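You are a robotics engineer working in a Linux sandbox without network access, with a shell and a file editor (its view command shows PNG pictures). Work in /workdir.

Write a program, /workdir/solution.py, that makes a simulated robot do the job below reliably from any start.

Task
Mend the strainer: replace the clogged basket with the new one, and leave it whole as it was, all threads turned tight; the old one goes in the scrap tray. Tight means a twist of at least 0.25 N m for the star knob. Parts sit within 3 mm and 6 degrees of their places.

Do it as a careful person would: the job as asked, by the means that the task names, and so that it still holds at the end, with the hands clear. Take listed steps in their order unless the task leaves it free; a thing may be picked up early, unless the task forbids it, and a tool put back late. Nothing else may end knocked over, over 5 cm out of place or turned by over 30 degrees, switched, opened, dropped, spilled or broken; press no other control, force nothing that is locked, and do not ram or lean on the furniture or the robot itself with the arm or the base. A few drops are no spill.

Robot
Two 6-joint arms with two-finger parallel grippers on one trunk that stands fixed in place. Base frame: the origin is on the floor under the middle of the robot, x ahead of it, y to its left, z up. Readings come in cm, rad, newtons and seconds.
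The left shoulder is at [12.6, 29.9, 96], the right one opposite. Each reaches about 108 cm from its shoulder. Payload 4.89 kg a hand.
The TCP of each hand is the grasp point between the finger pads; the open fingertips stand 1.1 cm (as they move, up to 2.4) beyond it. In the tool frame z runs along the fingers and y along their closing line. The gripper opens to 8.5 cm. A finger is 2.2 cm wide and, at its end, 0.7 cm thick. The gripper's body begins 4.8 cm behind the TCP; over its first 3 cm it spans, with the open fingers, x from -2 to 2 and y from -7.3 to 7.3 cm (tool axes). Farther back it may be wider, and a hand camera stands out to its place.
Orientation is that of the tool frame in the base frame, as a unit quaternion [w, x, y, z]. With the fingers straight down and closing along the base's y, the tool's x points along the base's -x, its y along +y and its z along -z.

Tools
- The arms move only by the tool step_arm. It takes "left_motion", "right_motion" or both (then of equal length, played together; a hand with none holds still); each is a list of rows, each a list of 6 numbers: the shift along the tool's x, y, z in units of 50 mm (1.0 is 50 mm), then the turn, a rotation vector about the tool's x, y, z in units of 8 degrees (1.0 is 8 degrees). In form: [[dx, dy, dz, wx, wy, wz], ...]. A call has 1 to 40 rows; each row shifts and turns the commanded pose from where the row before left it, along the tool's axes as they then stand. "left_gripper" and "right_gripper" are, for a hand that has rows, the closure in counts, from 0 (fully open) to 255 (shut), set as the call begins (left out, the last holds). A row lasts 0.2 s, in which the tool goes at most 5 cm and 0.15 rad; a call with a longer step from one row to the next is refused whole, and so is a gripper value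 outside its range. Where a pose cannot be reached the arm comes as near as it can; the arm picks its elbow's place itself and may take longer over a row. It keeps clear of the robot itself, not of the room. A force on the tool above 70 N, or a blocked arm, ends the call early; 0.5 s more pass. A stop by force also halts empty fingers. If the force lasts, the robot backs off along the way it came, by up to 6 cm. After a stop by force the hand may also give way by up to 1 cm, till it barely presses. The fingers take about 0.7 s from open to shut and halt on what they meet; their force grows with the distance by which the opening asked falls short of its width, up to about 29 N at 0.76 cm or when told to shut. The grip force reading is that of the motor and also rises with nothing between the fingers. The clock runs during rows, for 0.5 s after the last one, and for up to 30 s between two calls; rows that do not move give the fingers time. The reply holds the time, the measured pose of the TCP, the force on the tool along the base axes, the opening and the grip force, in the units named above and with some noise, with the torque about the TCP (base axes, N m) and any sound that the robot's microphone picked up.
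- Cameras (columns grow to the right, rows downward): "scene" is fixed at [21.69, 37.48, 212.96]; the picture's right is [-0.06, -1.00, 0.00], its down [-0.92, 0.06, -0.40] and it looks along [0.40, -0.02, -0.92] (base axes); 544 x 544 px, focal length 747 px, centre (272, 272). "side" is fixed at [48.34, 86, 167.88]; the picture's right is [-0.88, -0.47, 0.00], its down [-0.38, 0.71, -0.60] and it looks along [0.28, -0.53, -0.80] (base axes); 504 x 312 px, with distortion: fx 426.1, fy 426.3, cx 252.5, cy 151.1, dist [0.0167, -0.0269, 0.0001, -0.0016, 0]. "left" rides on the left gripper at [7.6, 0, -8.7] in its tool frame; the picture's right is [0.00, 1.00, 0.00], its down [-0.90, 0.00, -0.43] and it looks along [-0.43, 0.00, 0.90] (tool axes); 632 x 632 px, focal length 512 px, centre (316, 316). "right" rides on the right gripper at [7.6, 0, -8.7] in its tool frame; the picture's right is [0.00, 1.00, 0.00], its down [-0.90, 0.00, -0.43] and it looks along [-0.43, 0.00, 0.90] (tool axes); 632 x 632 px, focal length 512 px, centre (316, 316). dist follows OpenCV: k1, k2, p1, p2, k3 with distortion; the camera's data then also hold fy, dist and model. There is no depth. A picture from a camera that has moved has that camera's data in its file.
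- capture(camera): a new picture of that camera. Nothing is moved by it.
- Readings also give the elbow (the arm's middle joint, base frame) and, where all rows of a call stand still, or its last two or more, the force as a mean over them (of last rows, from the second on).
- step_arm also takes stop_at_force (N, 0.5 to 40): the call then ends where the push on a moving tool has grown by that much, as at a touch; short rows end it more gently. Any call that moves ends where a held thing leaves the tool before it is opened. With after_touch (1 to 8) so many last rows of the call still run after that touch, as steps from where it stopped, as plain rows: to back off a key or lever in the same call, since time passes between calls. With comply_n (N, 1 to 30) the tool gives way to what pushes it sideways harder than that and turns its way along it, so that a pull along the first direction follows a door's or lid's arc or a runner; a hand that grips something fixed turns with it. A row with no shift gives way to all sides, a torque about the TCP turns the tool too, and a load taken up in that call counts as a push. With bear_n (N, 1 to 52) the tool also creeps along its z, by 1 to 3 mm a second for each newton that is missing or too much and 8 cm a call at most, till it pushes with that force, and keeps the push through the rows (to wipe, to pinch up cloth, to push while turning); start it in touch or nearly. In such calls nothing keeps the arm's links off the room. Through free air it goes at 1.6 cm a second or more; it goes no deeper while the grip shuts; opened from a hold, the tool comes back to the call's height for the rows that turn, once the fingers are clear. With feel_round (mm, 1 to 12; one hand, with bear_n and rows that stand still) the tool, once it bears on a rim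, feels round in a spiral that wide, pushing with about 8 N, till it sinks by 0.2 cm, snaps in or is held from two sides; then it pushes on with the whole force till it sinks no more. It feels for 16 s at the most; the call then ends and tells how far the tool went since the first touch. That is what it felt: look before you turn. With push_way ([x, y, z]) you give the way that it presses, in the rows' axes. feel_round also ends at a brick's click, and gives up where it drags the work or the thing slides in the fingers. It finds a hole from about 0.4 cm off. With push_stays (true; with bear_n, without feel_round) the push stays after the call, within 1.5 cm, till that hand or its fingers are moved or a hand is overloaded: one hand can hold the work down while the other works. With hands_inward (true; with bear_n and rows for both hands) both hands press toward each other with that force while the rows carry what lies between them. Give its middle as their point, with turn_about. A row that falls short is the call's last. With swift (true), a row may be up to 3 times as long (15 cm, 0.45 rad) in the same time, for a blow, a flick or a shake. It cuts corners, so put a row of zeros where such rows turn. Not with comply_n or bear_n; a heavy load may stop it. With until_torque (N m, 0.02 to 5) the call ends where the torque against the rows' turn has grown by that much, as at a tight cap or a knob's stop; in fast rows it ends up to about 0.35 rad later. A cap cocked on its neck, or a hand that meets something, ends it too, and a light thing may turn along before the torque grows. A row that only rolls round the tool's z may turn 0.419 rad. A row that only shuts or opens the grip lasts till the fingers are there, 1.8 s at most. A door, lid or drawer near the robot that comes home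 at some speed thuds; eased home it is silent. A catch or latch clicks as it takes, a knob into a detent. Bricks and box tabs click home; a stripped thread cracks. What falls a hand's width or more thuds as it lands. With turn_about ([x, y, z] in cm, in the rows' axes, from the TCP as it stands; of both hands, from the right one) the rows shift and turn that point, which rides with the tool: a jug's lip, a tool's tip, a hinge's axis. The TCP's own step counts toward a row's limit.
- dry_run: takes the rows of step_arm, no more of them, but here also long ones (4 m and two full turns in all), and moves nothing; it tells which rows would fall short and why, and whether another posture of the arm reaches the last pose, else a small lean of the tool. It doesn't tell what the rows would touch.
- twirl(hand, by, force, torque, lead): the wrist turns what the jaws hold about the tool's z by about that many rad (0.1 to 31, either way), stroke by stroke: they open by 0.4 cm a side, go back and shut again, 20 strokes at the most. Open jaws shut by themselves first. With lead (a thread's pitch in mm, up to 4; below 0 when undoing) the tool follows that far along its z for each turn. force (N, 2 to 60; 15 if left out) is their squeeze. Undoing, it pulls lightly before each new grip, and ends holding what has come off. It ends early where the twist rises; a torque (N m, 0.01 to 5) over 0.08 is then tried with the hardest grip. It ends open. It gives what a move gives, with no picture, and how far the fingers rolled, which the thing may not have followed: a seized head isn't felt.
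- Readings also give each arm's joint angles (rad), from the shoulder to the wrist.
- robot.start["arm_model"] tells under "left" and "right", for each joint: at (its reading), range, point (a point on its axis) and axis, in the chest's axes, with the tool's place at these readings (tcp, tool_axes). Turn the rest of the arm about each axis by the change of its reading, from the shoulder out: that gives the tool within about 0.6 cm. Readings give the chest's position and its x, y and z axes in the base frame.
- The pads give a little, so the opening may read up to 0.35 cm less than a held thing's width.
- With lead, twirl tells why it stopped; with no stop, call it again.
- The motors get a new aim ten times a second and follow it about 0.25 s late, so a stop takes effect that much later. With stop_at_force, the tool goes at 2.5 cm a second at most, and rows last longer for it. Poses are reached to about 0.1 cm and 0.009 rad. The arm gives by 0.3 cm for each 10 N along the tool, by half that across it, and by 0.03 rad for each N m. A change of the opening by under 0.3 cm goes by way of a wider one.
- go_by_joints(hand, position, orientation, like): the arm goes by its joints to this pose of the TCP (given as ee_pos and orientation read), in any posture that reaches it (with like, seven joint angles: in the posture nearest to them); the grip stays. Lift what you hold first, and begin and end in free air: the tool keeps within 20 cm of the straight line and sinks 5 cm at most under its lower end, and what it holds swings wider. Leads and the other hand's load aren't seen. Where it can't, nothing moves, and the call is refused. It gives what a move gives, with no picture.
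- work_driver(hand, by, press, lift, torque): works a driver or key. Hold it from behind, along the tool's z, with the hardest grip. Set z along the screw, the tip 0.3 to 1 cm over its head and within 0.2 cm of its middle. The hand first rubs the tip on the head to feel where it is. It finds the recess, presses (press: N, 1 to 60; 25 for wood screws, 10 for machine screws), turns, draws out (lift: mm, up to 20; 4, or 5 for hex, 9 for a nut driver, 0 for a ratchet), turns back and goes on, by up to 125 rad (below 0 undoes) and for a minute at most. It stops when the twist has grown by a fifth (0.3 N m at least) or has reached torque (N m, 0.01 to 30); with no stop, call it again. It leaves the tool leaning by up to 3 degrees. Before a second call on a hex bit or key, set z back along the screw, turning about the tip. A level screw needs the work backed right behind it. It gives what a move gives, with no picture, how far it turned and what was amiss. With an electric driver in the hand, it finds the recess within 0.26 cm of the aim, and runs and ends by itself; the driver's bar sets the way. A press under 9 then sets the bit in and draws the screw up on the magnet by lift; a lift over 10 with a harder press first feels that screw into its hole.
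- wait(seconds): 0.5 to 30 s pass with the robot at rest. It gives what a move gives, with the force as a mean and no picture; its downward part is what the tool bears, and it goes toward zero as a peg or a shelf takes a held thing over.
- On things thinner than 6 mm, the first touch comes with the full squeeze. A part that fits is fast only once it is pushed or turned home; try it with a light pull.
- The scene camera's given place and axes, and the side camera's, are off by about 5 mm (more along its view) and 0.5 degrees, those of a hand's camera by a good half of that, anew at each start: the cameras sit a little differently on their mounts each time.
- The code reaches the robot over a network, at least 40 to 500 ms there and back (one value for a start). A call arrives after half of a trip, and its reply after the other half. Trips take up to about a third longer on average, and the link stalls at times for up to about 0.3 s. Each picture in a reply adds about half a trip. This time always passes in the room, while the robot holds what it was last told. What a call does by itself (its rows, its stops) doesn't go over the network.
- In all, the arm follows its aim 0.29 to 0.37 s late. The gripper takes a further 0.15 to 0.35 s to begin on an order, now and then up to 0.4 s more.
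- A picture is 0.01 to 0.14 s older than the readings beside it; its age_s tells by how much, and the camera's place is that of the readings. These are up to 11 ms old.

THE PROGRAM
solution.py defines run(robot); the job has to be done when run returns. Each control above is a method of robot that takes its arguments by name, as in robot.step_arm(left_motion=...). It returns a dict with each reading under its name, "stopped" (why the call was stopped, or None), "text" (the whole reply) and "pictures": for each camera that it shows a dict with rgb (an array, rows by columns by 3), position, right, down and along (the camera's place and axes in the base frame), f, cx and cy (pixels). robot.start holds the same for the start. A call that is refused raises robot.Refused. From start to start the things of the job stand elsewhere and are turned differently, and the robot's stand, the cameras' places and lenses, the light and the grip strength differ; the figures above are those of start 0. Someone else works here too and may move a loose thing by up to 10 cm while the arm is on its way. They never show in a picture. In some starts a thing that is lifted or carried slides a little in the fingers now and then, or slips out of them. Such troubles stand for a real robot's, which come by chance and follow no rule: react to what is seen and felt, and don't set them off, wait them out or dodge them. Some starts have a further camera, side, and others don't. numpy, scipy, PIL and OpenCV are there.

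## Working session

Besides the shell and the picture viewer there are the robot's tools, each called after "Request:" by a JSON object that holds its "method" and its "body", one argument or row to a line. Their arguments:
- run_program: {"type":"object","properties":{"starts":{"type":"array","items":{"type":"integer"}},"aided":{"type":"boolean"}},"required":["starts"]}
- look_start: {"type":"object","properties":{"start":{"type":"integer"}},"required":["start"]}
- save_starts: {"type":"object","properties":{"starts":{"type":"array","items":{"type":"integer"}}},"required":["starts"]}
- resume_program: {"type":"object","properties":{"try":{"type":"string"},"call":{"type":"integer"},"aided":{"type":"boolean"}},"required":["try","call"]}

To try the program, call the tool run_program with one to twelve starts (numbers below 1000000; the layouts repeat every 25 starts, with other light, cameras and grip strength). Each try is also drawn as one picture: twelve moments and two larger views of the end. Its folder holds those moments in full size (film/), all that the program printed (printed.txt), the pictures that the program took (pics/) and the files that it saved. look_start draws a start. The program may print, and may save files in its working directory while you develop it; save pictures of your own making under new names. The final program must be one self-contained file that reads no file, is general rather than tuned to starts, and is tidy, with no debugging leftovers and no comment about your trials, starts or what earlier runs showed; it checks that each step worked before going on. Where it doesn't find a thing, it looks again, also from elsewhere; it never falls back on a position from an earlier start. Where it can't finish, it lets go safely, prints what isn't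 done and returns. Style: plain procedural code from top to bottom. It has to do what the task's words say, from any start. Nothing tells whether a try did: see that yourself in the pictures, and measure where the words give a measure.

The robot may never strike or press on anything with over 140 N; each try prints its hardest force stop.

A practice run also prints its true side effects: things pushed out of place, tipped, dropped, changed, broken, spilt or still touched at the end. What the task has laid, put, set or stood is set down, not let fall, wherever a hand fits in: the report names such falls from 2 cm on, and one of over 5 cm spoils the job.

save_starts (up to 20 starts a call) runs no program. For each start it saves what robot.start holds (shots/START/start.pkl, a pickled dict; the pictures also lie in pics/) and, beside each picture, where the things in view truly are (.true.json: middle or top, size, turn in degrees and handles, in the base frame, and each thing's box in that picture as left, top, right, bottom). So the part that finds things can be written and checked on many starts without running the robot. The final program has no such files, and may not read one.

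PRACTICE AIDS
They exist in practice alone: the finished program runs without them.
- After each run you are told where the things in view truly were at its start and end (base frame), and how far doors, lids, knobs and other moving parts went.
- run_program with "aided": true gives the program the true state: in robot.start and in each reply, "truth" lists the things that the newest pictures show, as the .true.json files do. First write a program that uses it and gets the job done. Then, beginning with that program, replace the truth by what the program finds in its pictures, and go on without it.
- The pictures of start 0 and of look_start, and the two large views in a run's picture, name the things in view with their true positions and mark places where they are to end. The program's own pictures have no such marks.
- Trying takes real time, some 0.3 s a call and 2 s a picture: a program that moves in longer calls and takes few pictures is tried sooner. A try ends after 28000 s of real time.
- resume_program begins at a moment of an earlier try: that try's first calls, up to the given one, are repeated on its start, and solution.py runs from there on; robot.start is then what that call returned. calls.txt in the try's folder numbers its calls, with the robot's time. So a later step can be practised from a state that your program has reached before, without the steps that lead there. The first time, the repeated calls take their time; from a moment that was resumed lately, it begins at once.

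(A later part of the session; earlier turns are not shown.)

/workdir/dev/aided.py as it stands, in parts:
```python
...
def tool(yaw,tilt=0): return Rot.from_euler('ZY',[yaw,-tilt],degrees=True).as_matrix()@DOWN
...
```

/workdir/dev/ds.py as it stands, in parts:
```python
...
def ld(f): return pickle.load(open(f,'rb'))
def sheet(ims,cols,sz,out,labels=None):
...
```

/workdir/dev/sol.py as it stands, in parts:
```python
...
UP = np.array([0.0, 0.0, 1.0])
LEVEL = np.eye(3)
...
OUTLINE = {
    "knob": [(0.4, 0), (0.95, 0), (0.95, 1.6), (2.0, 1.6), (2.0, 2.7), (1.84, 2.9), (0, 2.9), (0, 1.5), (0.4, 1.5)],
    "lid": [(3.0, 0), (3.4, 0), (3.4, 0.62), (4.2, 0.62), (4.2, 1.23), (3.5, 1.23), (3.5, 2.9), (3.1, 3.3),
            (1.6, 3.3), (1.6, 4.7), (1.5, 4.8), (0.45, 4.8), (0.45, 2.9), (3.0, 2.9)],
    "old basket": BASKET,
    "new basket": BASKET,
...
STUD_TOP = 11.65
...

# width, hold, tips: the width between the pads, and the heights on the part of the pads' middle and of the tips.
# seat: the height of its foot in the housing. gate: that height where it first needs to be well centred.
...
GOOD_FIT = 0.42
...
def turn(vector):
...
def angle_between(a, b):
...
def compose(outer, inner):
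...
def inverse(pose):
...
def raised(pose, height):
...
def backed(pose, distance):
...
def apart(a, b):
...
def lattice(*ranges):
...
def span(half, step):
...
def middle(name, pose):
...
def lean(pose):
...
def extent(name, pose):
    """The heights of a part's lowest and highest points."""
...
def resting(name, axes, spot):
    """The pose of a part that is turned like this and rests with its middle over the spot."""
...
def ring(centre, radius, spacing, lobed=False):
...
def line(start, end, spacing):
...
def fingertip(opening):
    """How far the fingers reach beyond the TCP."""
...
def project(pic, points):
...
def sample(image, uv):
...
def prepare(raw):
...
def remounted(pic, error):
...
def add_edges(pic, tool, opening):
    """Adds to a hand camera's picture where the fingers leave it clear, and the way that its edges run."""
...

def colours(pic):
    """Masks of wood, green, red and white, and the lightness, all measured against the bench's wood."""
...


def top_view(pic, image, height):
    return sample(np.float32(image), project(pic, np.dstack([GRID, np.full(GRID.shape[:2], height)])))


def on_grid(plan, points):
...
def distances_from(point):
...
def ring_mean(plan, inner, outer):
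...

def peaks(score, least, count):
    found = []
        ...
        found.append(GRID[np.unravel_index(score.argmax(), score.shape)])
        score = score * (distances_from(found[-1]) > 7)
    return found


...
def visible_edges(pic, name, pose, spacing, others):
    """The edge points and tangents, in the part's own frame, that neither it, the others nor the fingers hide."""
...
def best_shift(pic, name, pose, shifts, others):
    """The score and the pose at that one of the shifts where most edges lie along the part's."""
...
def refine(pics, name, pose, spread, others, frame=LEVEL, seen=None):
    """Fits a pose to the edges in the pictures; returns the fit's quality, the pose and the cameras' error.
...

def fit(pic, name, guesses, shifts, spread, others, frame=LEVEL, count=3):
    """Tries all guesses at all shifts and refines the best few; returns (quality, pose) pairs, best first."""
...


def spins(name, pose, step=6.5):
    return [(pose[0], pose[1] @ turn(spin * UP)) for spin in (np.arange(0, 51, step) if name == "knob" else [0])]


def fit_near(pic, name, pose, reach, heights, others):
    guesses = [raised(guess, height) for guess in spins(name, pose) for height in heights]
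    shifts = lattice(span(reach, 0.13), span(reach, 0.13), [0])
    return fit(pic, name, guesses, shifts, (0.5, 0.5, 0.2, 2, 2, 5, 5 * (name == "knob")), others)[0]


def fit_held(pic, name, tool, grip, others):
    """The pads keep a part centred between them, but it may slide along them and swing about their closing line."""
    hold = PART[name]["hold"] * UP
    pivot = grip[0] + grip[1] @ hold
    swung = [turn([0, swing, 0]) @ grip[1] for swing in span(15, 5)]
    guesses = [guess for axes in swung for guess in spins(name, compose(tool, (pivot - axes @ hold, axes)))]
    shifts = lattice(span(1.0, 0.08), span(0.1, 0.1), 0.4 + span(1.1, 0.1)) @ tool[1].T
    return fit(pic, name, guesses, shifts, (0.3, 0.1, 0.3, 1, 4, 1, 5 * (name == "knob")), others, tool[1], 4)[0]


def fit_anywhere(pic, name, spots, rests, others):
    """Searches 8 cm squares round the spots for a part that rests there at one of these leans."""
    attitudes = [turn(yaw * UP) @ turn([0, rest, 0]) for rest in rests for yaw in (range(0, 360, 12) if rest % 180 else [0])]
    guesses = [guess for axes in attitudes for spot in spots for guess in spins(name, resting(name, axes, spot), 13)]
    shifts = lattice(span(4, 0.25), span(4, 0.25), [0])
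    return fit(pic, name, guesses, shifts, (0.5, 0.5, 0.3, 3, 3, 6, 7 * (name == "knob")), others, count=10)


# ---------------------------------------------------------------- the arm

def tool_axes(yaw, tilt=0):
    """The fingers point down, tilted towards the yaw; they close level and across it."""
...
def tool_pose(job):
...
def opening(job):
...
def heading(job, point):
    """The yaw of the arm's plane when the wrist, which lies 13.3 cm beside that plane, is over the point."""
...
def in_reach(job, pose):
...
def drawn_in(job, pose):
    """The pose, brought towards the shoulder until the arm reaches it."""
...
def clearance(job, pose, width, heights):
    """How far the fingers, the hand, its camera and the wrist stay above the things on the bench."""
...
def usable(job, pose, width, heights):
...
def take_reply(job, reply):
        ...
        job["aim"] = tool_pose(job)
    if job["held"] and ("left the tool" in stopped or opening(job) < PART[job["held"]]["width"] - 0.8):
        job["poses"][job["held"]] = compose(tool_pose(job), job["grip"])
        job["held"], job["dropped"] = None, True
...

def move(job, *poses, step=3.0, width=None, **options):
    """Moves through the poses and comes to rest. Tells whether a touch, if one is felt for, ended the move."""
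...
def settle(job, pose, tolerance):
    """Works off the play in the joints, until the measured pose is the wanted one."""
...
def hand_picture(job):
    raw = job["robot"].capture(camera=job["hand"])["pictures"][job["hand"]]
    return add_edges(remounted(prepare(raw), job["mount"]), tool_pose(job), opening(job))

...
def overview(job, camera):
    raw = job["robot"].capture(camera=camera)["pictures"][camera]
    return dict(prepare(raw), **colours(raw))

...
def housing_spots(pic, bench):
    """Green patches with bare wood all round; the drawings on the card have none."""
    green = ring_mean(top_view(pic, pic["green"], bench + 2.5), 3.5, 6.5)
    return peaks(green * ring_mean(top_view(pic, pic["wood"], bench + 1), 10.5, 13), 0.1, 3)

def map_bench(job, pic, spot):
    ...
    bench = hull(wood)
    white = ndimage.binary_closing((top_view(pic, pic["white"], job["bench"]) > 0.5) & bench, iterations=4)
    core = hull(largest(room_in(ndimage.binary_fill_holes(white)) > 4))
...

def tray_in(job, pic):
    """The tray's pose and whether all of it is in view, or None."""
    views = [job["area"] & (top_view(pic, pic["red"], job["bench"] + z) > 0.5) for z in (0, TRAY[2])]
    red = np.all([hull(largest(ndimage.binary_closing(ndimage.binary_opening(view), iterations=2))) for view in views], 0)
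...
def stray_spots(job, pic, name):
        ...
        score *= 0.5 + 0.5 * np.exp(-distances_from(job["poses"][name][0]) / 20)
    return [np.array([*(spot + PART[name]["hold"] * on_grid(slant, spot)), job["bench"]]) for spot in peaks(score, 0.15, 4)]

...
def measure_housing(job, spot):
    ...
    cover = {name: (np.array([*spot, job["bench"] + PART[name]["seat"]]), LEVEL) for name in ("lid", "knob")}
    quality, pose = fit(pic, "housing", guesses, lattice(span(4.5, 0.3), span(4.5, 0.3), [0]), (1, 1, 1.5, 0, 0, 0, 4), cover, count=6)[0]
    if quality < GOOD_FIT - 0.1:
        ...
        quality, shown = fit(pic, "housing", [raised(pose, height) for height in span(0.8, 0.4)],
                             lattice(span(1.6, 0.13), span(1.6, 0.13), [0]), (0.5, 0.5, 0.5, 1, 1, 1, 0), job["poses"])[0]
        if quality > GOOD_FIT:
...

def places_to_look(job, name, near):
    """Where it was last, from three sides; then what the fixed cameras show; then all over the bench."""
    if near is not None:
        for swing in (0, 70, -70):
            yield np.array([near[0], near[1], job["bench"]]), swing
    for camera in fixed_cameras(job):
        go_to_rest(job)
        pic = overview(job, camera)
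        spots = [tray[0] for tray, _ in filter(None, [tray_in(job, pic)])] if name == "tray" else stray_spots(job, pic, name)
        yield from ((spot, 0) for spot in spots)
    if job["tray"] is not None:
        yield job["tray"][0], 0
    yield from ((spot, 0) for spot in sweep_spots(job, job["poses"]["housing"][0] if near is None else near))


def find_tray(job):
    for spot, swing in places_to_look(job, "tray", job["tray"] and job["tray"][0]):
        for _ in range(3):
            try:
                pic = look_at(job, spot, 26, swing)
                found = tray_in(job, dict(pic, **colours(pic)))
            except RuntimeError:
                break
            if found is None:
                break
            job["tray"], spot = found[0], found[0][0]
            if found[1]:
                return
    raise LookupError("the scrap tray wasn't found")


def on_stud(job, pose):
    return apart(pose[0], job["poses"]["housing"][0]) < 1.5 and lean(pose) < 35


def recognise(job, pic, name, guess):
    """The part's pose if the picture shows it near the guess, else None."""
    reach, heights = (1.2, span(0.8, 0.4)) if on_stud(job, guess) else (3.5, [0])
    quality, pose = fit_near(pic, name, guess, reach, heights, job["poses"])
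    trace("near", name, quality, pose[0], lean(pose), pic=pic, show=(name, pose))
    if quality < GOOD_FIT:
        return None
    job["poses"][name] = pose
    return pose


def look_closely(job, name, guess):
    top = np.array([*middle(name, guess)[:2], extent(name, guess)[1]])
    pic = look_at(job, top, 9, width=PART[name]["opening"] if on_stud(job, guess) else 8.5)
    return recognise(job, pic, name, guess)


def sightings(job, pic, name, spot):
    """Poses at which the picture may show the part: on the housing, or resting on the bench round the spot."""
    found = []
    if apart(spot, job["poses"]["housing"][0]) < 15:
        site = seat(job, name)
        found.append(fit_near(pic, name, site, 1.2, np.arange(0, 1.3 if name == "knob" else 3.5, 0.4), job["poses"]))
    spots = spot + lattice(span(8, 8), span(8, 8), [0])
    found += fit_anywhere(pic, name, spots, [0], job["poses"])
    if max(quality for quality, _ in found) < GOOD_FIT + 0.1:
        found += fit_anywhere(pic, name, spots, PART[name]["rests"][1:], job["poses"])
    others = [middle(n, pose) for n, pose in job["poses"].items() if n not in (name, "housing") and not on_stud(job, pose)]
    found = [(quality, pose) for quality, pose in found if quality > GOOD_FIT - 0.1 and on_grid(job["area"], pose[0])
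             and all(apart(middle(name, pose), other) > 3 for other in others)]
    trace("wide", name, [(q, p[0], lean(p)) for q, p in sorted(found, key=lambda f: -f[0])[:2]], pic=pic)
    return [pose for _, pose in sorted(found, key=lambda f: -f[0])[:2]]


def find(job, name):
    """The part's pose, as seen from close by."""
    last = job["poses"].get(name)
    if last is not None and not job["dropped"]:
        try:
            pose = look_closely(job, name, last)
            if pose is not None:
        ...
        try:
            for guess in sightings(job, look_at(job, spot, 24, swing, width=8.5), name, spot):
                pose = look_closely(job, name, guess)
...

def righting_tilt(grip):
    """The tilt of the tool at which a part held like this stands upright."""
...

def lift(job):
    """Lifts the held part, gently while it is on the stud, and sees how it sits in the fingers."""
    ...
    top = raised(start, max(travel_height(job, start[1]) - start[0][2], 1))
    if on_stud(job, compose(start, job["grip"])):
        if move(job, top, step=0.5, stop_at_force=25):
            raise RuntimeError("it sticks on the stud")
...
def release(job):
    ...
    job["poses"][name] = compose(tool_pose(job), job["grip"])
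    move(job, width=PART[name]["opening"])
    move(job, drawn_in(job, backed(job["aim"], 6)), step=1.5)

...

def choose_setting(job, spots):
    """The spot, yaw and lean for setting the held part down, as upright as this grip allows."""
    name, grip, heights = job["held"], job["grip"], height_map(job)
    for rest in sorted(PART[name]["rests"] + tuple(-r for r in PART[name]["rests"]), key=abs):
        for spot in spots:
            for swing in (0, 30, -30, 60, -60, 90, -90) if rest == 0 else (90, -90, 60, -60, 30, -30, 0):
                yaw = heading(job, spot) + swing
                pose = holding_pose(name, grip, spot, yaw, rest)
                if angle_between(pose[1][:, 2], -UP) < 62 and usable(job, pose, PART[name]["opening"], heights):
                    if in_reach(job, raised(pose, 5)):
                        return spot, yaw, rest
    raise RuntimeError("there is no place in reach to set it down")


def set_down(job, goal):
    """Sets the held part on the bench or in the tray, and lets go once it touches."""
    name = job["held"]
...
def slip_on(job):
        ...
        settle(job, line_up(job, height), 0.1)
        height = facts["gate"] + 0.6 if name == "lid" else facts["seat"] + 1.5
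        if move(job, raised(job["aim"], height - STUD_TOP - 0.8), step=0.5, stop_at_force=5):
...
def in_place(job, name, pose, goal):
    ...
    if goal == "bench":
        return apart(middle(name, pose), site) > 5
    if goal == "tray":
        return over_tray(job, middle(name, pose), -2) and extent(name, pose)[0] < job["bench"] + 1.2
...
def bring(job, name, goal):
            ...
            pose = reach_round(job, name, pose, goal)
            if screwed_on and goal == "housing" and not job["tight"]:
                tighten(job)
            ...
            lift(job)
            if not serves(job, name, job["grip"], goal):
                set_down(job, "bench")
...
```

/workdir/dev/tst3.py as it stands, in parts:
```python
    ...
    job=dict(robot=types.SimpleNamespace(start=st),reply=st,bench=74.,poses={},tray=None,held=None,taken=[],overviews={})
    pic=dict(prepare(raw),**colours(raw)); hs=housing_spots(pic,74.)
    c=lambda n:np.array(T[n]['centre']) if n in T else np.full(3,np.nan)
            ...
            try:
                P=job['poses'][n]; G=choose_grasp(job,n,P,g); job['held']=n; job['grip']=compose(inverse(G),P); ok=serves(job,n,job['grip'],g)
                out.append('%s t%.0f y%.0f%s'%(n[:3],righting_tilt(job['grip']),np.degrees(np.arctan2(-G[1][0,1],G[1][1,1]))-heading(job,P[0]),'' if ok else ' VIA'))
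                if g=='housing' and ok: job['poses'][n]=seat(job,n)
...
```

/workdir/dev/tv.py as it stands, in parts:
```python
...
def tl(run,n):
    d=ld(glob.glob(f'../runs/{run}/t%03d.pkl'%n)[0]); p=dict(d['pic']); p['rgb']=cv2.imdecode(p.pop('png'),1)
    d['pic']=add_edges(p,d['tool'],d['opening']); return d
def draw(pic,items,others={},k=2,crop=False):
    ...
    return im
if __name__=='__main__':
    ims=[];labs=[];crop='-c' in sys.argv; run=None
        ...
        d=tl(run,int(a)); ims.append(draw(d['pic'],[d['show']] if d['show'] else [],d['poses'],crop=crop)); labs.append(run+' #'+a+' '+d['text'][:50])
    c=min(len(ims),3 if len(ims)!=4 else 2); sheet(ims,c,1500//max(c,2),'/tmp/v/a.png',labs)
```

```bash
cd /workdir/dev; cp part1.py part1_v1.py; cp part2.py part2_v1.py; python - <<'EOF'
def rep(s,a,b):
    assert s.count(a)==1,(s.count(a),a)
    return s.replace(a,b)
def between(s,a,b,new):
    i=s.index(a); j=s.index(b,i); return s[:i]+new+s[j:]
s=open('part1.py').read()
s=between(s,'# width, hold, tips:','PITCH =','''# seat: the height of a part's foot in the housing. rests: the leans of its axis at which it can lie on the bench.
# tips_up: the leans from which it comes upright by itself. grips, the usual one first: the width between the pads,
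# the height on the part that they aim at, and a height that the fingertips stay above.
BASKET_FACTS = dict(seat=1.3, rests=(0, 90, 180), tips_up=(12,), grips=[
    dict(width=5.4, hold=6.2, stop=5.15), dict(width=5.4, hold=5.0), dict(width=5.4, hold=1.9),
    dict(width=6.9, hold=3.45, endwise=True)])
PART = {
    "knob": dict(seat=10.5, rests=(0, 54, 90, 180), tips_up=(), grips=[
        dict(width=4.35, hold=2.15, stop=0.75), dict(width=1.9, hold=0.1)]),
    "lid": dict(seat=5.7, rests=(0, 136.5, 180), tips_up=(20, 35, 50), grips=[
        dict(width=3.2, hold=4.05, stop=3.35), dict(width=7.0, hold=2.55), dict(width=6.8, hold=0.3)]),
    "old basket": BASKET_FACTS,
    "new basket": BASKET_FACTS,
}
LID_ROOF = 2.9
''')
s=between(s,'def colours(pic):','def top_view','''def add_colours(pic):
    """Adds the lightness and a mask for the colour of each kind of thing, all measured against the bench's wood."""
    rgb = cv2.GaussianBlur(pic["rgb"].astype(np.float32), (0, 0), 0.8) + 4
    channels = np.log([rgb[..., 0] / rgb[..., 1], rgb[..., 1] / rgb[..., 2], rgb.mean(2)])
    wood_tone = np.array([0.25, 0.39, 4.8])
    for tolerance in (0.15, 0.05, 0.05, 0.05):
        wood = (abs(channels[:2] - wood_tone[:2, None, None]) < tolerance).all(0) & (channels[2] > 4)
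        if wood.sum() > 500:
            wood_tone = np.median(channels[:, wood], axis=1)
    red, yellow, light = channels - wood_tone[:, None, None]
    grey, green = (yellow < -0.12) & (red > -0.35) & (red < 0), (red < -0.33) & (yellow > -0.3)
    return dict(pic, light=light, mask={
        "wood": (abs(red) < 0.09) & (yellow > -0.09) & (yellow < 0.15) & (light > -0.8),
        "card": grey & (light > -0.3), "tray": red > 0.7, "green": green, "housing": green | (light > -9),
        "knob": grey & (light < -0.5), "lid": grey & (light > -0.65), "new basket": grey,
        "old basket": (red > -0.08) & (red < 0.65) & (yellow > -0.05) & (light < -0.15)})


''')
s=rep(s,'''def peaks(score, least, count):''','''def peaks(score, least, count, spacing=7):''')
s=rep(s,'''(distances_from(found[-1]) > 7)''','''(distances_from(found[-1]) > spacing)''')
s=between(s,'def fit(pic, name, guesses','def spins','''def colour_match(pic, name, pose, others):
    """1 if the picture has the part's colour within its visible edges, less as far as it hasn't."""
    points, _ = visible_edges(pic, name, pose, 0.35, others)
    uv = project(pic, 0.25 * middle(name, pose) + 0.75 * (pose[0] + points @ pose[1].T))
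    clear = sample(pic["clear"], uv)
    return min(1.0, (sample(np.float32(pic["mask"][name]), uv) @ clear) / (0.6 * clear.sum() + 1))


def fit(pic, name, guesses, shifts, spread, others, frame=LEVEL, count=3):
    """Tries all guesses at all shifts and refines the best few; returns the best quality and its pose."""
    rough = sorted((best_shift(pic, name, guess, shifts, others) for guess in guesses), key=lambda r: -r[0])
    fits = [refine([pic], name, pose, spread, others, frame)[:2] for _, pose in rough[:count]]
    if name in PART:
        fits = [(quality * colour_match(pic, name, pose, others), pose) for quality, pose in fits]
    return max(fits, key=lambda r: r[0])


''')
s=rep(s,''' "green": green, "housing": green | (light > -9),''',''' "housing": (red < -0.33) & (yellow > -0.3),''')
s=rep(s,'''    grey, green = (yellow < -0.12) & (red > -0.35) & (red < 0), (red < -0.33) & (yellow > -0.3)
''','''    grey = (yellow < -0.12) & (red > -0.35) & (red < 0)
''')
s=s[:s.index('def fit_near')]+'''def fit_near(pic, name, pose, reach, heights, others):
    guesses = [raised(guess, height) for guess in spins(name, pose) for height in heights]
    shifts = lattice(span(reach, 0.13), span(reach, 0.13), [0])
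    return fit(pic, name, guesses, shifts, (0.5, 0.5, 0.2, 2, 2, 5, 5 * (name == "knob")), others)


def fit_held(pic, name, tool, grip, others):
    """The pads keep a part centred between them, but it may slide along them and swing about their closing line."""
    pads = np.array([0, 0, 1.3])
    swung = [compose((pads, turn([0, swing, 0])), (grip[0] - pads, grip[1])) for swing in span(15, 5)]
    guesses = [guess for pose in swung for guess in spins(name, compose(tool, pose))]
    shifts = lattice(span(1.0, 0.08), span(0.1, 0.1), 0.4 + span(1.1, 0.1)) @ tool[1].T
    return fit(pic, name, guesses, shifts, (0.3, 0.1, 0.3, 1, 4, 1, 5 * (name == "knob")), others, tool[1], 4)


def attitudes(leans, step):
    return [turn(yaw * UP) @ turn([0, tilt, 0]) for tilt in leans
            for yaw in np.linspace(0, 360, 1 + int(360 / step * np.sin(np.radians(tilt))), endpoint=False)]


def fit_around(pic, name, poses, others):
    guesses = [guess for pose in poses for guess in spins(name, pose, 13)]
    shifts = lattice(span(2.5, 0.25), span(2.5, 0.25), [0])
    return fit(pic, name, guesses, shifts, (0.5, 0.5, 0.7, 5, 5, 6, 7 * (name == "knob")), others, count=8)
'''
open('part1.py','w').write(s)

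s=open('part2.py').read()
s=rep(s,'''opening(job) < PART[job["held"]]["width"] - 0.8):
''','''opening(job) < job["width"] - 0.8):
        trace("slip", job["held"], tool_pose(job)[0], opening(job), stopped)
''')
s=rep(s,'''    return add_edges(remounted(prepare(raw), job["mount"]), tool_pose(job), opening(job))''','''    return add_edges(add_colours(remounted(prepare(raw), job["mount"])), tool_pose(job), opening(job))''')
s=rep(s,'''    raw = job["robot"].capture(camera=camera)["pictures"][camera]
    return dict(prepare(raw), **colours(raw))''','''    return add_colours(prepare(job["robot"].capture(camera=camera)["pictures"][camera]))''')
s=s.replace('pic["green"]','pic["mask"]["housing"]').replace('pic["wood"]','pic["mask"]["wood"]').replace('pic["white"]','pic["mask"]["card"]').replace('pic["red"]','pic["mask"]["tray"]')
s=rep(s,'''PART[name]["hold"] * on_grid(slant, spot)''','''PART[name]["grips"][0]["hold"] * on_grid(slant, spot)''')
s=rep(s,'''cover, count=6)[0]''','''cover, count=6)''')
s=rep(s,'''(0.5, 0.5, 0.5, 1, 1, 1, 0), job["poses"])[0]''','''(0.5, 0.5, 0.5, 1, 1, 1, 0), job["poses"])''')
s=between(s,'def places_to_look','def on_stud','''def places_to_look(job, name, near):
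    """Where it was last; what the fixed cameras show; the last place from two more sides; all over the bench."""
    last = [] if near is None else [np.array([near[0], near[1], job["bench"]])]
    yield from ((spot, 0) for spot in last)
    for camera in fixed_cameras(job):
        go_to_rest(job)
        pic = overview(job, camera)
        spots = [tray[0] for tray, _ in filter(None, [tray_in(job, pic)])] if name == "tray" else stray_spots(job, pic, name)
        yield from ((spot, 0) for spot in spots)
    yield from ((spot, swing) for spot in last for swing in (80, -80))
    if job["tray"] is not None:
        yield job["tray"][0], 0
    yield from ((spot, 0) for spot in sweep_spots(job, job["poses"]["housing"][0] if near is None else near))


def look_widely(job, spot, swing):
    """A picture from high up, with the spot well clear of its edge."""
    return look_at(job, spot - 5 * turn((heading(job, spot) + swing) * UP)[:, 0], 26, swing, width=8.5)


def find_tray(job):
    for spot, swing in places_to_look(job, "tray", job["tray"] and job["tray"][0]):
        for _ in range(3):
            try:
                found = tray_in(job, look_widely(job, spot, swing))
            except RuntimeError:
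                break
            if found is None:
                break
            job["tray"], spot = found[0], found[0][0]
            if found[1]:
                return
    raise LookupError("the scrap tray wasn't found")


''')
s=between(s,'def recognise','def find(job','''def recognise(job, pic, name, guess):
    """The part's pose if the picture shows it near the guess, else None."""
    on_bench = abs(extent(name, guess)[0] - job["bench"]) < 0.2
    quality, pose = fit_near(pic, name, guess, *((3.5, [0]) if on_bench else (1.2, span(0.8, 0.4))), job["poses"])
    trace("near", name, quality, pose[0], lean(pose), pic=pic, show=(name, pose))
    if quality < GOOD_FIT:
        return None
    job["poses"][name] = pose
    return pose


def look_closely(job, name, guess):
    top = np.array([*middle(name, guess)[:2], extent(name, guess)[1]])
    return recognise(job, look_at(job, top, 9, width=7.2), name, guess)


def patches(job, pic, name):
    """The middles of patches that have the part's colour and aren't another loose part."""
    mask = pic["mask"][name] * pic["clear"] * (np.clip(-pic["light"], 0, 0.8) / 0.8 if name == "old basket" else 1)
    plan = top_view(pic, mask, job["bench"] + 2.5)
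    score = (ring_mean(plan, 0, 2.2) + ring_mean(plan, 0, 4) - 1.5 * ring_mean(plan, 5.5, 6.5)) * job["area"]
    others = [middle(n, pose) for n, pose in job["poses"].items() if n not in (name, "housing") and not on_stud(job, pose)]
    return [np.array([*spot, job["bench"] + 2.5]) for spot in peaks(score, 0.45, 4, 4.5)
            if all(apart(spot, other) > 2.5 for other in others)]


def sightings(job, pic, name):
    """Poses at which the picture may show the part: on the stud, resting on the bench, or propped on something."""
    def candidates():
        yield fit_near(pic, name, seat(job, name), 1.2, np.arange(0, 1.3 if name == "knob" else 3.5, 0.4), job["poses"])
        spots = patches(job, pic, name)
        for spot in spots:
            yield fit_around(pic, name, [resting(name, axes, spot - 2.5 * UP) for axes in attitudes(PART[name]["rests"], 12)], job["poses"])
        for spot in spots:
            ray = (pic["position"] - spot) / (pic["position"][2] - spot[2])
            for height in (0.5, 3.5, 6.5, 9.5):
                centre = spot + height * ray
                if apart(centre, job["poses"]["housing"][0]) < 7 or height < 4:
                    poses = [(centre - middle(name, (0 * UP, axes)), axes) for axes in attitudes(range(0, 181, 15), 15)]
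                    yield fit_around(pic, name, poses, job["poses"])

    found = []
    for quality, pose in candidates():
        if quality > GOOD_FIT - 0.08 and extent(name, pose)[0] > job["bench"] - 1:
            found.append((quality, pose))
            if quality > GOOD_FIT + 0.1:
                break
    found.sort(key=lambda f: -f[0])
    trace("wide", name, [(q, p[0], lean(p)) for q, p in found[:2]], pic=pic, show=(name, found[0][1]) if found else None)
    return [pose for _, pose in found[:2]]


''')
s=rep(s,'''sightings(job, look_at(job, spot, 24, swing, width=8.5), name, spot)''','''sightings(job, look_widely(job, spot, swing), name)''')
s=between(s,'def righting_tilt','def lift(job)','''def endwise(grip):
    return abs(grip[1][1, 2]) > 0.7


def righting_tilt(grip):
    """The tilt of the tool at which a part held like this stands upright."""
    return 120.0 if endwise(grip) else np.degrees(np.arctan2(-grip[1][0, 2], -grip[1][2, 2]))


def holding_pose(name, grip, spot, yaw, rest=0):
    """The tool's pose at which the held part rests on the spot, with its axis at that lean."""
    axes = tool_axes(yaw, 0 if endwise(grip) else (righting_tilt(grip) + rest + 180) % 360 - 180)
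    if rest == 0 and not endwise(grip):
        axes = turn(np.degrees(np.cross(axes @ grip[1][:, 2], UP))) @ axes
    return resting(name, axes @ grip[1], spot)[0] - axes @ grip[0], axes


def serves(job, name, grip, width, goal, heights):
    """Whether a part held like this can be brought to its goal without a change of grip."""
    if goal == "bench":
        return True
    if abs(righting_tilt(grip)) > (45 if goal == "tray" else 5 if name == "knob" else 26):
        return False
    spot = job["tray"][0] if goal == "tray" else seat(job, name)[0]
    pose = holding_pose(name, grip, spot, heading(job, spot))
    lifted = raised(pose, job["bench"] + STUD_TOP + 1.1 - spot[2] if goal == "housing" else 5)
    return name == "knob" or (in_reach(job, lifted) and in_reach(job, pose) and clearance(job, pose, width, heights) > 0)


def deepest_grasp(job, name, pose, site, axes, gap, heights):
    """The tool's pose with the fingers as far round the site as there is room, and how far that is; or None."""
    width, tip = site["width"], fingertip(site["width"])
    rings = [ring(z * UP, r, 0.2)[0] for r, z in OUTLINE[name] + [(width / 2 + 0.6, site["stop"])] * ("stop" in site)]
    hold = pose[0] + site["hold"] * pose[1][:, 2]
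    x, y, z = ((pose[0] + np.vstack(rings) @ pose[1].T - hold) @ axes).T
    beside = (abs(x) < 1.15) & (abs(y) > width / 2 + 0.25)
    depth = min(tip, z[beside].min(initial=9) - 0.15, z[abs(x) < 2.2].min() + tip + 4.4)
    for _ in range(2):
        grasp = backed((hold, axes), tip - depth)
        room = min(clearance(job, grasp, w, heights) for w in (width, min(width + gap, 8.5)))
        if room > 0.2 and depth > 0:
            return grasp, depth
        depth -= (0.26 - room) / -axes[2, 2]
    return None


def grasp_attitudes(job, name, pose, site):
    """The yaws and tilts of the tool at which its pads meet the site squarely."""
    ahead, axis = heading(job, pose[0]), pose[1][:, 2]
    along = np.degrees(np.arctan2(axis[1], axis[0])) + np.array([0, 180])
    if "endwise" in site:
        yaws = along + 90 if abs(lean(pose) - 90) < 15 else []
    else:
        yaws = ahead + span(105, 15) if lean(pose) < 20 or lean(pose) > 170 else along
    swings = [(yaw - ahead + 180) % 360 - 180 for yaw in yaws]
    tilts = [0] if name == "knob" and on_stud(job, pose) else span(55, 5)
    return [(swing, tilt) for swing in swings if abs(swing) < 150 for tilt in tilts]


def choose_grasp(job, name, pose, goal):
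    """The tool's pose, the part's width and the opening for a grasp as nearly along the part's axis as can be."""
    heights, ahead = height_map(job, name), heading(job, pose[0])
    rise = job["bench"] + STUD_TOP + 1.1 - pose[0][2] if on_stud(job, pose) else 0
    sites = PART[name]["grips"][:1 if on_stud(job, pose) else None]
    for gap in (2.0, 0.8):
        options = []
        for rank, site in enumerate(sites):
            for swing, tilt in grasp_attitudes(job, name, pose, site):
                axes = tool_axes(ahead + swing, tilt)
                if 3 < lean(pose) < 20:
                    axes = turn(np.degrees(np.cross(UP, pose[1][:, 2]))) @ axes
                found = deepest_grasp(job, name, pose, site, axes, gap, heights)
                if found is None:
                    continue
                grasp, depth = found
                reached = all(in_reach(job, p) for p in (grasp, backed(grasp, 4.5), raised(grasp, rise)))
                if not reached and not (name == "knob" and on_stud(job, pose)):
                    continue
                aside = min(clearance(job, (grasp[0] + shift, axes), 8.5, heights) for shift in lattice((-1, 1), (-1, 1), [0]))
                grip = compose(inverse(grasp), pose)
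                cost = abs(righting_tilt(grip)) + 0.3 * abs(tilt) + 0.1 * abs(swing) + 15 * (aside < -0.1)
                cost += 2 * rank + 8 * max(0, 1 - depth) + 60 * (not serves(job, name, grip, site["width"], goal, heights))
                options.append((cost, grasp, site["width"]))
        if options:
            _, grasp, width = min(options, key=lambda option: option[0])
            return grasp, width, min(width + gap, 8.5)
    raise RuntimeError("the hand can't get round it")


def reach_round(job, name, pose, goal):
    """Brings the open fingers round the part, looking on the way that it stays where it was."""
    grasp, job["width"], width = choose_grasp(job, name, pose, goal)
    trace("grasp", name, grasp[0], "tilt", angle_between(grasp[1][:, 2], -UP), "width", job["width"], width)
    for distance in (4.5, 0):
        if distance:
            travel(job, drawn_in(job, backed(grasp, distance)), width)
        elif move(job, grasp, step=0.5, stop_at_force=8):
            raise RuntimeError("the fingers met something")
        seen = recognise(job, hand_picture(job), name, pose)
        if seen is None or np.linalg.norm(middle(name, seen) - middle(name, pose)) > 0.5:
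            raise RuntimeError("it has moved")
        grasp, pose = (grasp[0] + middle(name, seen) - middle(name, pose), grasp[1]), seen
    move(job, grasp)
    settle(job, grasp, 0.1)
    return pose


def note_grip(job, name, pose):
    if abs(opening(job) - job["width"]) > 0.45:
        raise RuntimeError("the fingers didn't close on it")
    job["held"], job["grip"] = name, compose(inverse(tool_pose(job)), pose)
    job["grip"][0][1] -= middle(name, job["grip"])[1]


''')
s=rep(s,'''    if on_stud(job, compose(start, job["grip"])):
        if move''','''    if apart(compose(start, job["grip"])[0], job["poses"]["housing"][0]) < 6:
        if move''')
s=rep(s,'''    move(job, width=PART[name]["opening"])
''','''    move(job, width=min(job["width"] + 2, 8.5))
''')
s=between(s,'def choose_setting','def set_down','''def choose_setting(job, spots):
    """The spot, yaw and lean for setting the held part down, as upright as this grip allows."""
    name, grip, heights = job["held"], job["grip"], height_map(job)
    leans = PART[name]["rests"] + PART[name]["tips_up"]
    for rest in sorted(set(leans) | {-rest for rest in leans}, key=abs):
        for spot in spots:
            for swing in (0, 30, -30, 60, -60, 90, -90, 130, -130) if abs(rest) < 54 else (90, -90, 60, -60, 30, -30, 0):
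                yaw = heading(job, spot) + swing
                pose = holding_pose(name, grip, spot, yaw, rest)
                if angle_between(pose[1][:, 2], -UP) < 62 and usable(job, pose, min(job["width"] + 2, 8.5), heights):
                    if in_reach(job, raised(pose, 5)):
                        return spot, yaw, rest
    raise RuntimeError("there is no place in reach to set it down")


''')
s=rep(s,'''tray_in(job, dict(pic, **colours(pic)))''','''tray_in(job, pic)''')
s=rep(s,'''facts["gate"] + 0.6 if''','''STUD_TOP - LID_ROOF + 0.6 if''')
s=rep(s,'''        return apart(middle(name, pose), site) > 5
''','''        in_tray = job["tray"] is not None and over_tray(job, middle(name, pose), 2)
        return apart(middle(name, pose), site) > 10 and not in_tray
''')
s=rep(s,'''            if screwed_on and goal == "housing" and not job["tight"]:''','''            if screwed_on and goal == "housing" and not job["tight"] and pose[0][2] < job["bench"] + STUD_TOP - 0.5:''')
s=rep(s,'''serves(job, name, job["grip"], goal):''','''serves(job, name, job["grip"], job["width"], goal, height_map(job)):''')
open('part2.py','w').write(s)

s=open('part2.py').read()
s=rep(s,'''    rings = [ring(z * UP, r, 0.2)[0] for r, z in OUTLINE[name] + [(width / 2 + 0.6, site["stop"])] * ("stop" in site)]
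''','''    stops = [(width / 2 + 0.6, site["stop"])] if "stop" in site else []
    rings = [ring(z * UP, r, 0.2)[0] for r, z in OUTLINE[name] + stops]
''')
open('part2.py','w').write(s)
s=open('tv.py').read()
s=s.replace("add_edges(p,","add_edges(add_colours(p),"); open('tv.py','w').write(s)
s=open('tst3.py').read()
s=s.replace("dict(prepare(raw),**colours(raw))","add_colours(prepare(raw))").replace("G=choose_grasp(job,n,P,g);","G,job['width'],_o=choose_grasp(job,n,P,g);").replace("serves(job,n,job['grip'],g)","serves(job,n,job['grip'],job['width'],g,height_map(job))").replace("'%s t%.0f y%.0f%s'%(n[:3],","'%s z%.2f t%.0f y%.0f%s'%(n[:3],np.linalg.norm(job['grip'][0]),")
open('tst3.py','w').write(s)
EOF
cat part1.py part2.py trace.py > sol.py; time python tst3.py 2>&1 | cut -c1-170
```

```text
r1 3 H 1.6 T 1.1 True B ['1.3'] 12
r15 3 H 1.1 T 1.2 True B ['1.7'] 12
r8 3 H 1.0 T 0.7 True B ['0.6'] 12
r9 3 H 1.1 T 1.0 True B ['1.6'] 12
0 3 H 0.2 T 0.1 True B ['0.6', '44.0'] 12
      kno z3.12 t0 y0 | lid z5.86 t0 y0 | old z7.34 t0 y0 | new z7.34 t0 y0 | lid z3.01 t0 y0 | kno z3.12 t0 y0
1 3 H 1.6 T 1.1 True B ['1.3', '52.8', '44.3', '46.8'] 12
      kno z3.12 t0 y0 | lid z5.86 t0 y0 | old z7.34 t0 y0 | new z7.34 t0 y0 | lid z3.01 t0 y0 | kno z3.12 t0 y0
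2 3 H 0.9 T 1.0 True B ['0.4', '70.9'] 12
      kno z3.12 t0 y0 | lid z5.86 t0 y0 | old z7.34 t0 y0 | new z7.50 t10 y0 | lid z3.01 t0 y0 | kno z3.12 t0 y0
3 3 H 0.4 T 0.9 True B ['1.3'] 12
      kno z3.12 t0 y-0 | lid z5.86 t0 y-0 | old z7.34 t0 y-0 | new z7.34 t0 y0 | lid z3.01 t0 y0 | kno z3.12 t0 y0
4 3 H 1.8 T 1.4 True B ['1.8', '55.1', '68.1', '60.5'] 12
      kno z3.12 t0 y-0 | lid z5.86 t0 y-0 | old z7.43 t5 y-0 | new z7.50 t10 y-0 | lid z3.01 t0 y0 | kno z3.12 t0 y0
5 3 H 0.6 T 0.6 True B ['0.2', '68.5', '57.8', '56.9'] 12
      kno z3.12 t0 y0 | lid z5.86 t0 y0 | old z7.34 t0 y0 | new z7.34 t0 y-0 | lid z3.01 t0 y0 | kno z3.12 t0 y0
6 3 H 0.8 T 1.0 True B ['0.4'] 12
      kno z3.12 t0 y0 | lid z5.86 t0 y0 | old z7.34 t0 y0 | new z7.34 t0 y0 | lid z3.01 t0 y0 | kno z3.12 t0 y-0
7 3 H 0.8 T 1.9 True B ['0.9', '75.7', '19.5', '69.5'] 12
      kno z3.12 t0 y0 | lid z5.86 t0 y0 | old z7.34 t0 y0 | new z7.50 t10 y-0 | lid z3.01 t0 y0 | kno z3.12 t0 y-0
8 3 H 1.0 T 0.7 True B ['0.6', '20.3', '75.1', '24.7'] 12
      kno z3.12 t0 y0 | lid z5.94 t5 y0 | old z7.42 t5 y0 | new z7.42 t5 y0 | lid z3.10 t5 y0 | kno z3.12 t0 y0
9 3 H 1.0 T 1.0 True B ['1.6', '24.4', '38.2', '39.3'] 12
      kno z3.12 t0 y0 | lid z5.86 t0 y0 | old z7.42 t5 y0 | new z7.34 t0 y0 | lid z3.01 t0 y0 | kno z3.12 t0 y0
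10 3 H 1.2 T 1.0 True B ['0.3', '54.7', '33.9'] 12
      kno z3.12 t0 y0 | lid z5.86 t0 y0 | old z7.34 t0 y0 | new z7.34 t0 y0 | lid z3.01 t0 y0 | kno z3.12 t0 y0
11 3 H 0.4 T 0.1 True B ['0.2', '34.2'] 12
      kno z3.12 t0 y0 | lid z5.86 t0 y0 | old z7.34 t0 y0 | new z7.34 t0 y-0 | lid z3.01 t0 y0 | kno z3.12 t0 y0
12 3 H 1.0 T 3.0 False B ['1.1'] 11
      kno z3.12 t0 y-0 | lid z5.86 t0 y-0 | old z7.57 t15 y-0 | new z7.34 t0 y0 | lid z3.01 t0 y0 | kno z3.12 t0 y0
13 3 H 0.3 T 0.3 True B ['1.1'] 12
      kno z3.12 t0 y0 | lid z5.86 t0 y0 | old z7.34 t0 y0 | new z7.34 t0 y-0 | lid z3.01 t0 y0 | kno z3.12 t0 y0
14 3 H 1.3 T 0.9 True B ['0.3', '51.8', '58.3', '71.7'] 12
      kno z3.12 t0 y0 | lid z5.86 t0 y0 | old z7.34 t0 y0 | new z7.34 t0 y0 | lid z3.01 t0 y0 | kno z3.12 t0 y0
15 3 H 1.1 T 1.2 True B ['1.7'] 12
      kno z3.12 t0 y-0 | lid z5.86 t0 y-0 | old z7.34 t0 y-0 | new z5.00 t30 y-0 VIA | new z7.34 t0 y-0 | lid z3.01 t0 y0 | kno z3.12 t0 y0
16 3 H 1.2 T 1.4 True B ['1.6'] 12
      kno z3.12 t0 y0 | lid z5.86 t0 y0 | old z7.34 t0 y0 | new z7.42 t5 y0 | lid z3.01 t0 y0 | kno z3.12 t0 y0
17 3 H 0.2 T 0.6 True B ['0.2', '55.3', '48.1', '50.3'] 12
      kno z3.12 t0 y0 | lid z5.86 t0 y0 | old z7.34 t0 y0 | new z7.34 t0 y0 | lid z3.01 t0 y-0 | kno z3.12 t0 y-0
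18 3 H 1.8 T 1.6 True B ['1.2', '70.1'] 12
      kno z3.12 t0 y0 | lid z5.86 t0 y0 | old z7.34 t0 y0 | new z7.34 t0 y0 | lid z3.01 t0 y-0 | kno z3.12 t0 y0
19 3 H 0.9 T 0.1 True B ['0.1', '55.6'] 12
      kno z3.12 t0 y-0 | lid z5.86 t0 y-0 | old z7.34 t0 y-0 | new z7.34 t0 y0 | lid z3.01 t0 y-0 | kno z3.12 t0 y0
20 3 H 1.6 T 1.2 True B ['1.3', '43.2', '30.1'] 12
      kno z3.12 t0 y0 | lid z5.86 t0 y0 | old z7.34 t0 y0 | new z7.56 t15 y0 | lid z3.01 t0 y0 | kno z3.12 t0 y0
21 3 H 1.1 T 1.3 True B ['0.8', '68.4', '81.3', '79.1'] 12
      kno z3.12 t0 y0 | lid z5.86 t0 y0 | old z7.34 t0 y0 | new z7.34 t0 y0 | lid z3.01 t0 y0 | kno z3.12 t0 y-0
22 3 H 0.7 T 0.6 True B ['0.4'] 12
      kno z3.12 t0 y0 | lid z5.86 t0 y0 | old z7.34 t0 y0 | new z7.34 t0 y0 | lid z3.01 t0 y0 | kno z3.12 t0 y0
23 3 H 1.5 T 1.3 True B ['1.0', '43.0', '40.3', '49.5'] 12
      kno z3.12 t0 y0 | lid z5.86 t0 y0 | old z7.34 t0 y0 | new z7.34 t0 y0 | lid z3.01 t0 y0 | kno z3.12 t0 y0
24 3 H 0.8 T 0.4 True B ['1.1'] 12
      kno z3.12 t0 y0 | lid z5.86 t0 y0 | old z7.34 t0 y0 | new z5.00 t35 y0 VIA | new z7.34 t0 y0 | lid z3.01 t0 y-0 | kno z3.12 t0 y0
125 3 H 1.3 T 1.4 True B ['0.5'] 12
226 3 H 1.5 T 1.6 True B ['2.2', '44.3', '35.7', '37.4'] 12
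327 3 H 1.4 T 1.7 True B ['2.2', '52.0', '61.9', '55.9'] 12
428 3 H 0.4 T 0.8 True B ['0.5', '30.4'] 12
529 3 H 0.9 T 0.8 True B ['0.3'] 12
630 3 H 0.3 T 0.1 True B ['0.4', '18.6'] 12
731 3 H 1.2 T 0.5 True B ['0.9'] 12
832 3 H 0.8 T 0.4 True B ['0.2'] 12
933 3 H 1.4 T 1.2 True B ['1.7', '25.4', '28.5', '20.9'] 12
1034 3 H 0.6 T 0.4 True B ['0.8', '47.9', '32.4', '41.0'] 12
1135 3 H 0.3 T 3.1 False B ['0.9', '42.2', '55.3', '49.2'] 12
1236 3 H 1.6 T 1.0 False B ['1.5'] 12
1337 3 H 1.2 T 1.1 True B ['1.3', '31.4'] 12
1438 3 H 1.6 T 1.4 True B ['1.3'] 12
1539 3 H 1.3 T 1.3 True B ['1.0', '13.9', '10.1', '17.3'] 12
1640 3 H 0.3 T 0.3 True B ['33.5', '1.2', '63.8'] 9
1741 3 H 0.5 T 0.5 True B ['0.4', '53.1', '70.7', '59.9'] 12
1842 3 H 1.3 T 1.1 True B ['1.8', '74.6'] 12
1943 3 H 0.8 T 0.5 True B ['1.0'] 12
2044 3 H 1.8 T 1.4 True B ['1.6', '66.3', '60.9', '72.7'] 12
real	3m1.457s
user	2m59.213s
sys	0m2.796s
```

```bash
cd /workdir/dev; python - <<'EOF'
s=open('part2.py').read()
a='''                cost = abs(righting_tilt(grip)) + 0.3 * abs(tilt) + 0.1 * abs(swing) + 15 * (aside < -0.1)
                cost += 2 * rank + 8 * max(0, 1 - depth) + 60 * (not serves(job, name, grip, site["width"], goal, heights))
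'''
b='''                skew = abs(righting_tilt(grip))
                cost = skew * (1 + 0.25 * max(0, 1 - depth)) + 0.3 * abs(tilt) + 0.1 * abs(swing) + 15 * (aside < -0.1)
                cost += 2 * rank + 60 * (not serves(job, name, grip, site["width"], goal, heights))
'''
assert a in s
open('part2.py','w').write(s.replace(a,b))
EOF
cat part1.py part2.py trace.py > sol.py
cat > ts.py <<'EOF'
from tv import *
import sol,types,time
sol.trace=lambda *a,**k:None
def mkjob(run,d):
    k=int(run.split('start')[1])%25; st=ld(f'../shots/{k}/start.pkl')
    job=dict(robot=types.SimpleNamespace(start=st),reply=st,bench=d['bench'],poses=dict(d['poses']),tray=None,held=None,taken=[],overviews={},hand='right' if k in(9,12) else 'left')
    pic=add_colours(prepare(st['pictures']['scene'])); map_bench(job,pic,d['poses']['housing'][0]); job['tray']=tray_in(job,pic)[0]
    return job
if __name__=='__main__':
  ims=[];labs=[]
  for a in sys.argv[1:]:
    if 'start' in a: run=a; continue
    i,n=a.split(':'); n={'k':'knob','l':'lid','o':'old basket','n':'new basket'}[n]
    d=tl(run,int(i)); job=mkjob(run,d); job['poses'].pop(n,None); t=time.time()
    log=[]; sol.trace=lambda *a,**k:log.append(a[2])
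    ps=patches(job,d['pic'],n); S=sightings(job,d['pic'],n)
    print(run,a,'%.0fs'%(time.time()-t),[p[:2].round(1).tolist() for p in ps],[(round(q,2),p.round(1).tolist(),round(l)) for q,p,l in log[0]])
    im=draw(d['pic'],[(n,p) for p in S],job['poses'])
    for p in ps: cv2.circle(im,tuple(np.int32(project(d['pic'],p)*2)),14,(0,0,255),4)
    ims.append(im); labs.append(a)
  sheet(ims,3,500,'/tmp/v/a.png',labs)
EOF
python ts.py 010_start8 19:n 21:n 21:k 010_start1 9:l 29:l 29:o 29:k 29:n 20:n
```

```text
010_start8 19:n 0s [[82.8, 17.8], [105.8, 37.2], [104.5, 13.2], [105.2, 26.8]] [(np.float64(0.63), [83.7, 16.2, 76.7], 90)]
010_start8 21:n 0s [[82.8, 17.8], [105.0, 23.8], [104.5, 12.8], [104.8, 19.2]] [(np.float64(0.53), [83.7, 16.2, 76.6], 92)]
010_start8 21:k 0s [] []
010_start1 9:l 0s [[81.8, 33.2], [97.8, 24.8], [96.5, 37.2], [96.0, 41.8]] [(np.float64(0.68), [80.5, 32.9, 80.0], 3)]
010_start1 29:l 1s [[66.5, 43.0], [96.2, 38.0], [95.0, 48.8], [94.8, 42.2]] [(np.float64(0.68), [67.0, 43.1, 73.8], 1)]
010_start1 29:o 1s [[84.5, 59.2], [80.2, 57.2], [101.2, 56.2]] [(np.float64(0.62), [80.9, 57.1, 74.2], 1), (np.float64(0.51), [85.3, 56.5, 76.7], 89)]
010_start1 29:k 5s [[81.8, 31.0]] [(np.float64(0.36), [75.9, 34.3, 84.7], 33), (np.float64(0.35), [79.8, 29.8, 79.0], 45)]
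010_start1 29:n 0s [[66.5, 43.0], [96.2, 38.0], [95.0, 48.8], [81.8, 31.0]] [(np.float64(0.53), [80.5, 32.9, 75.2], 1)]
010_start1 20:n 0s [[82.2, 11.2], [99.0, 14.5], [100.5, 10.2]] [(np.float64(0.71), [80.2, 11.6, 73.9], 0)]
```

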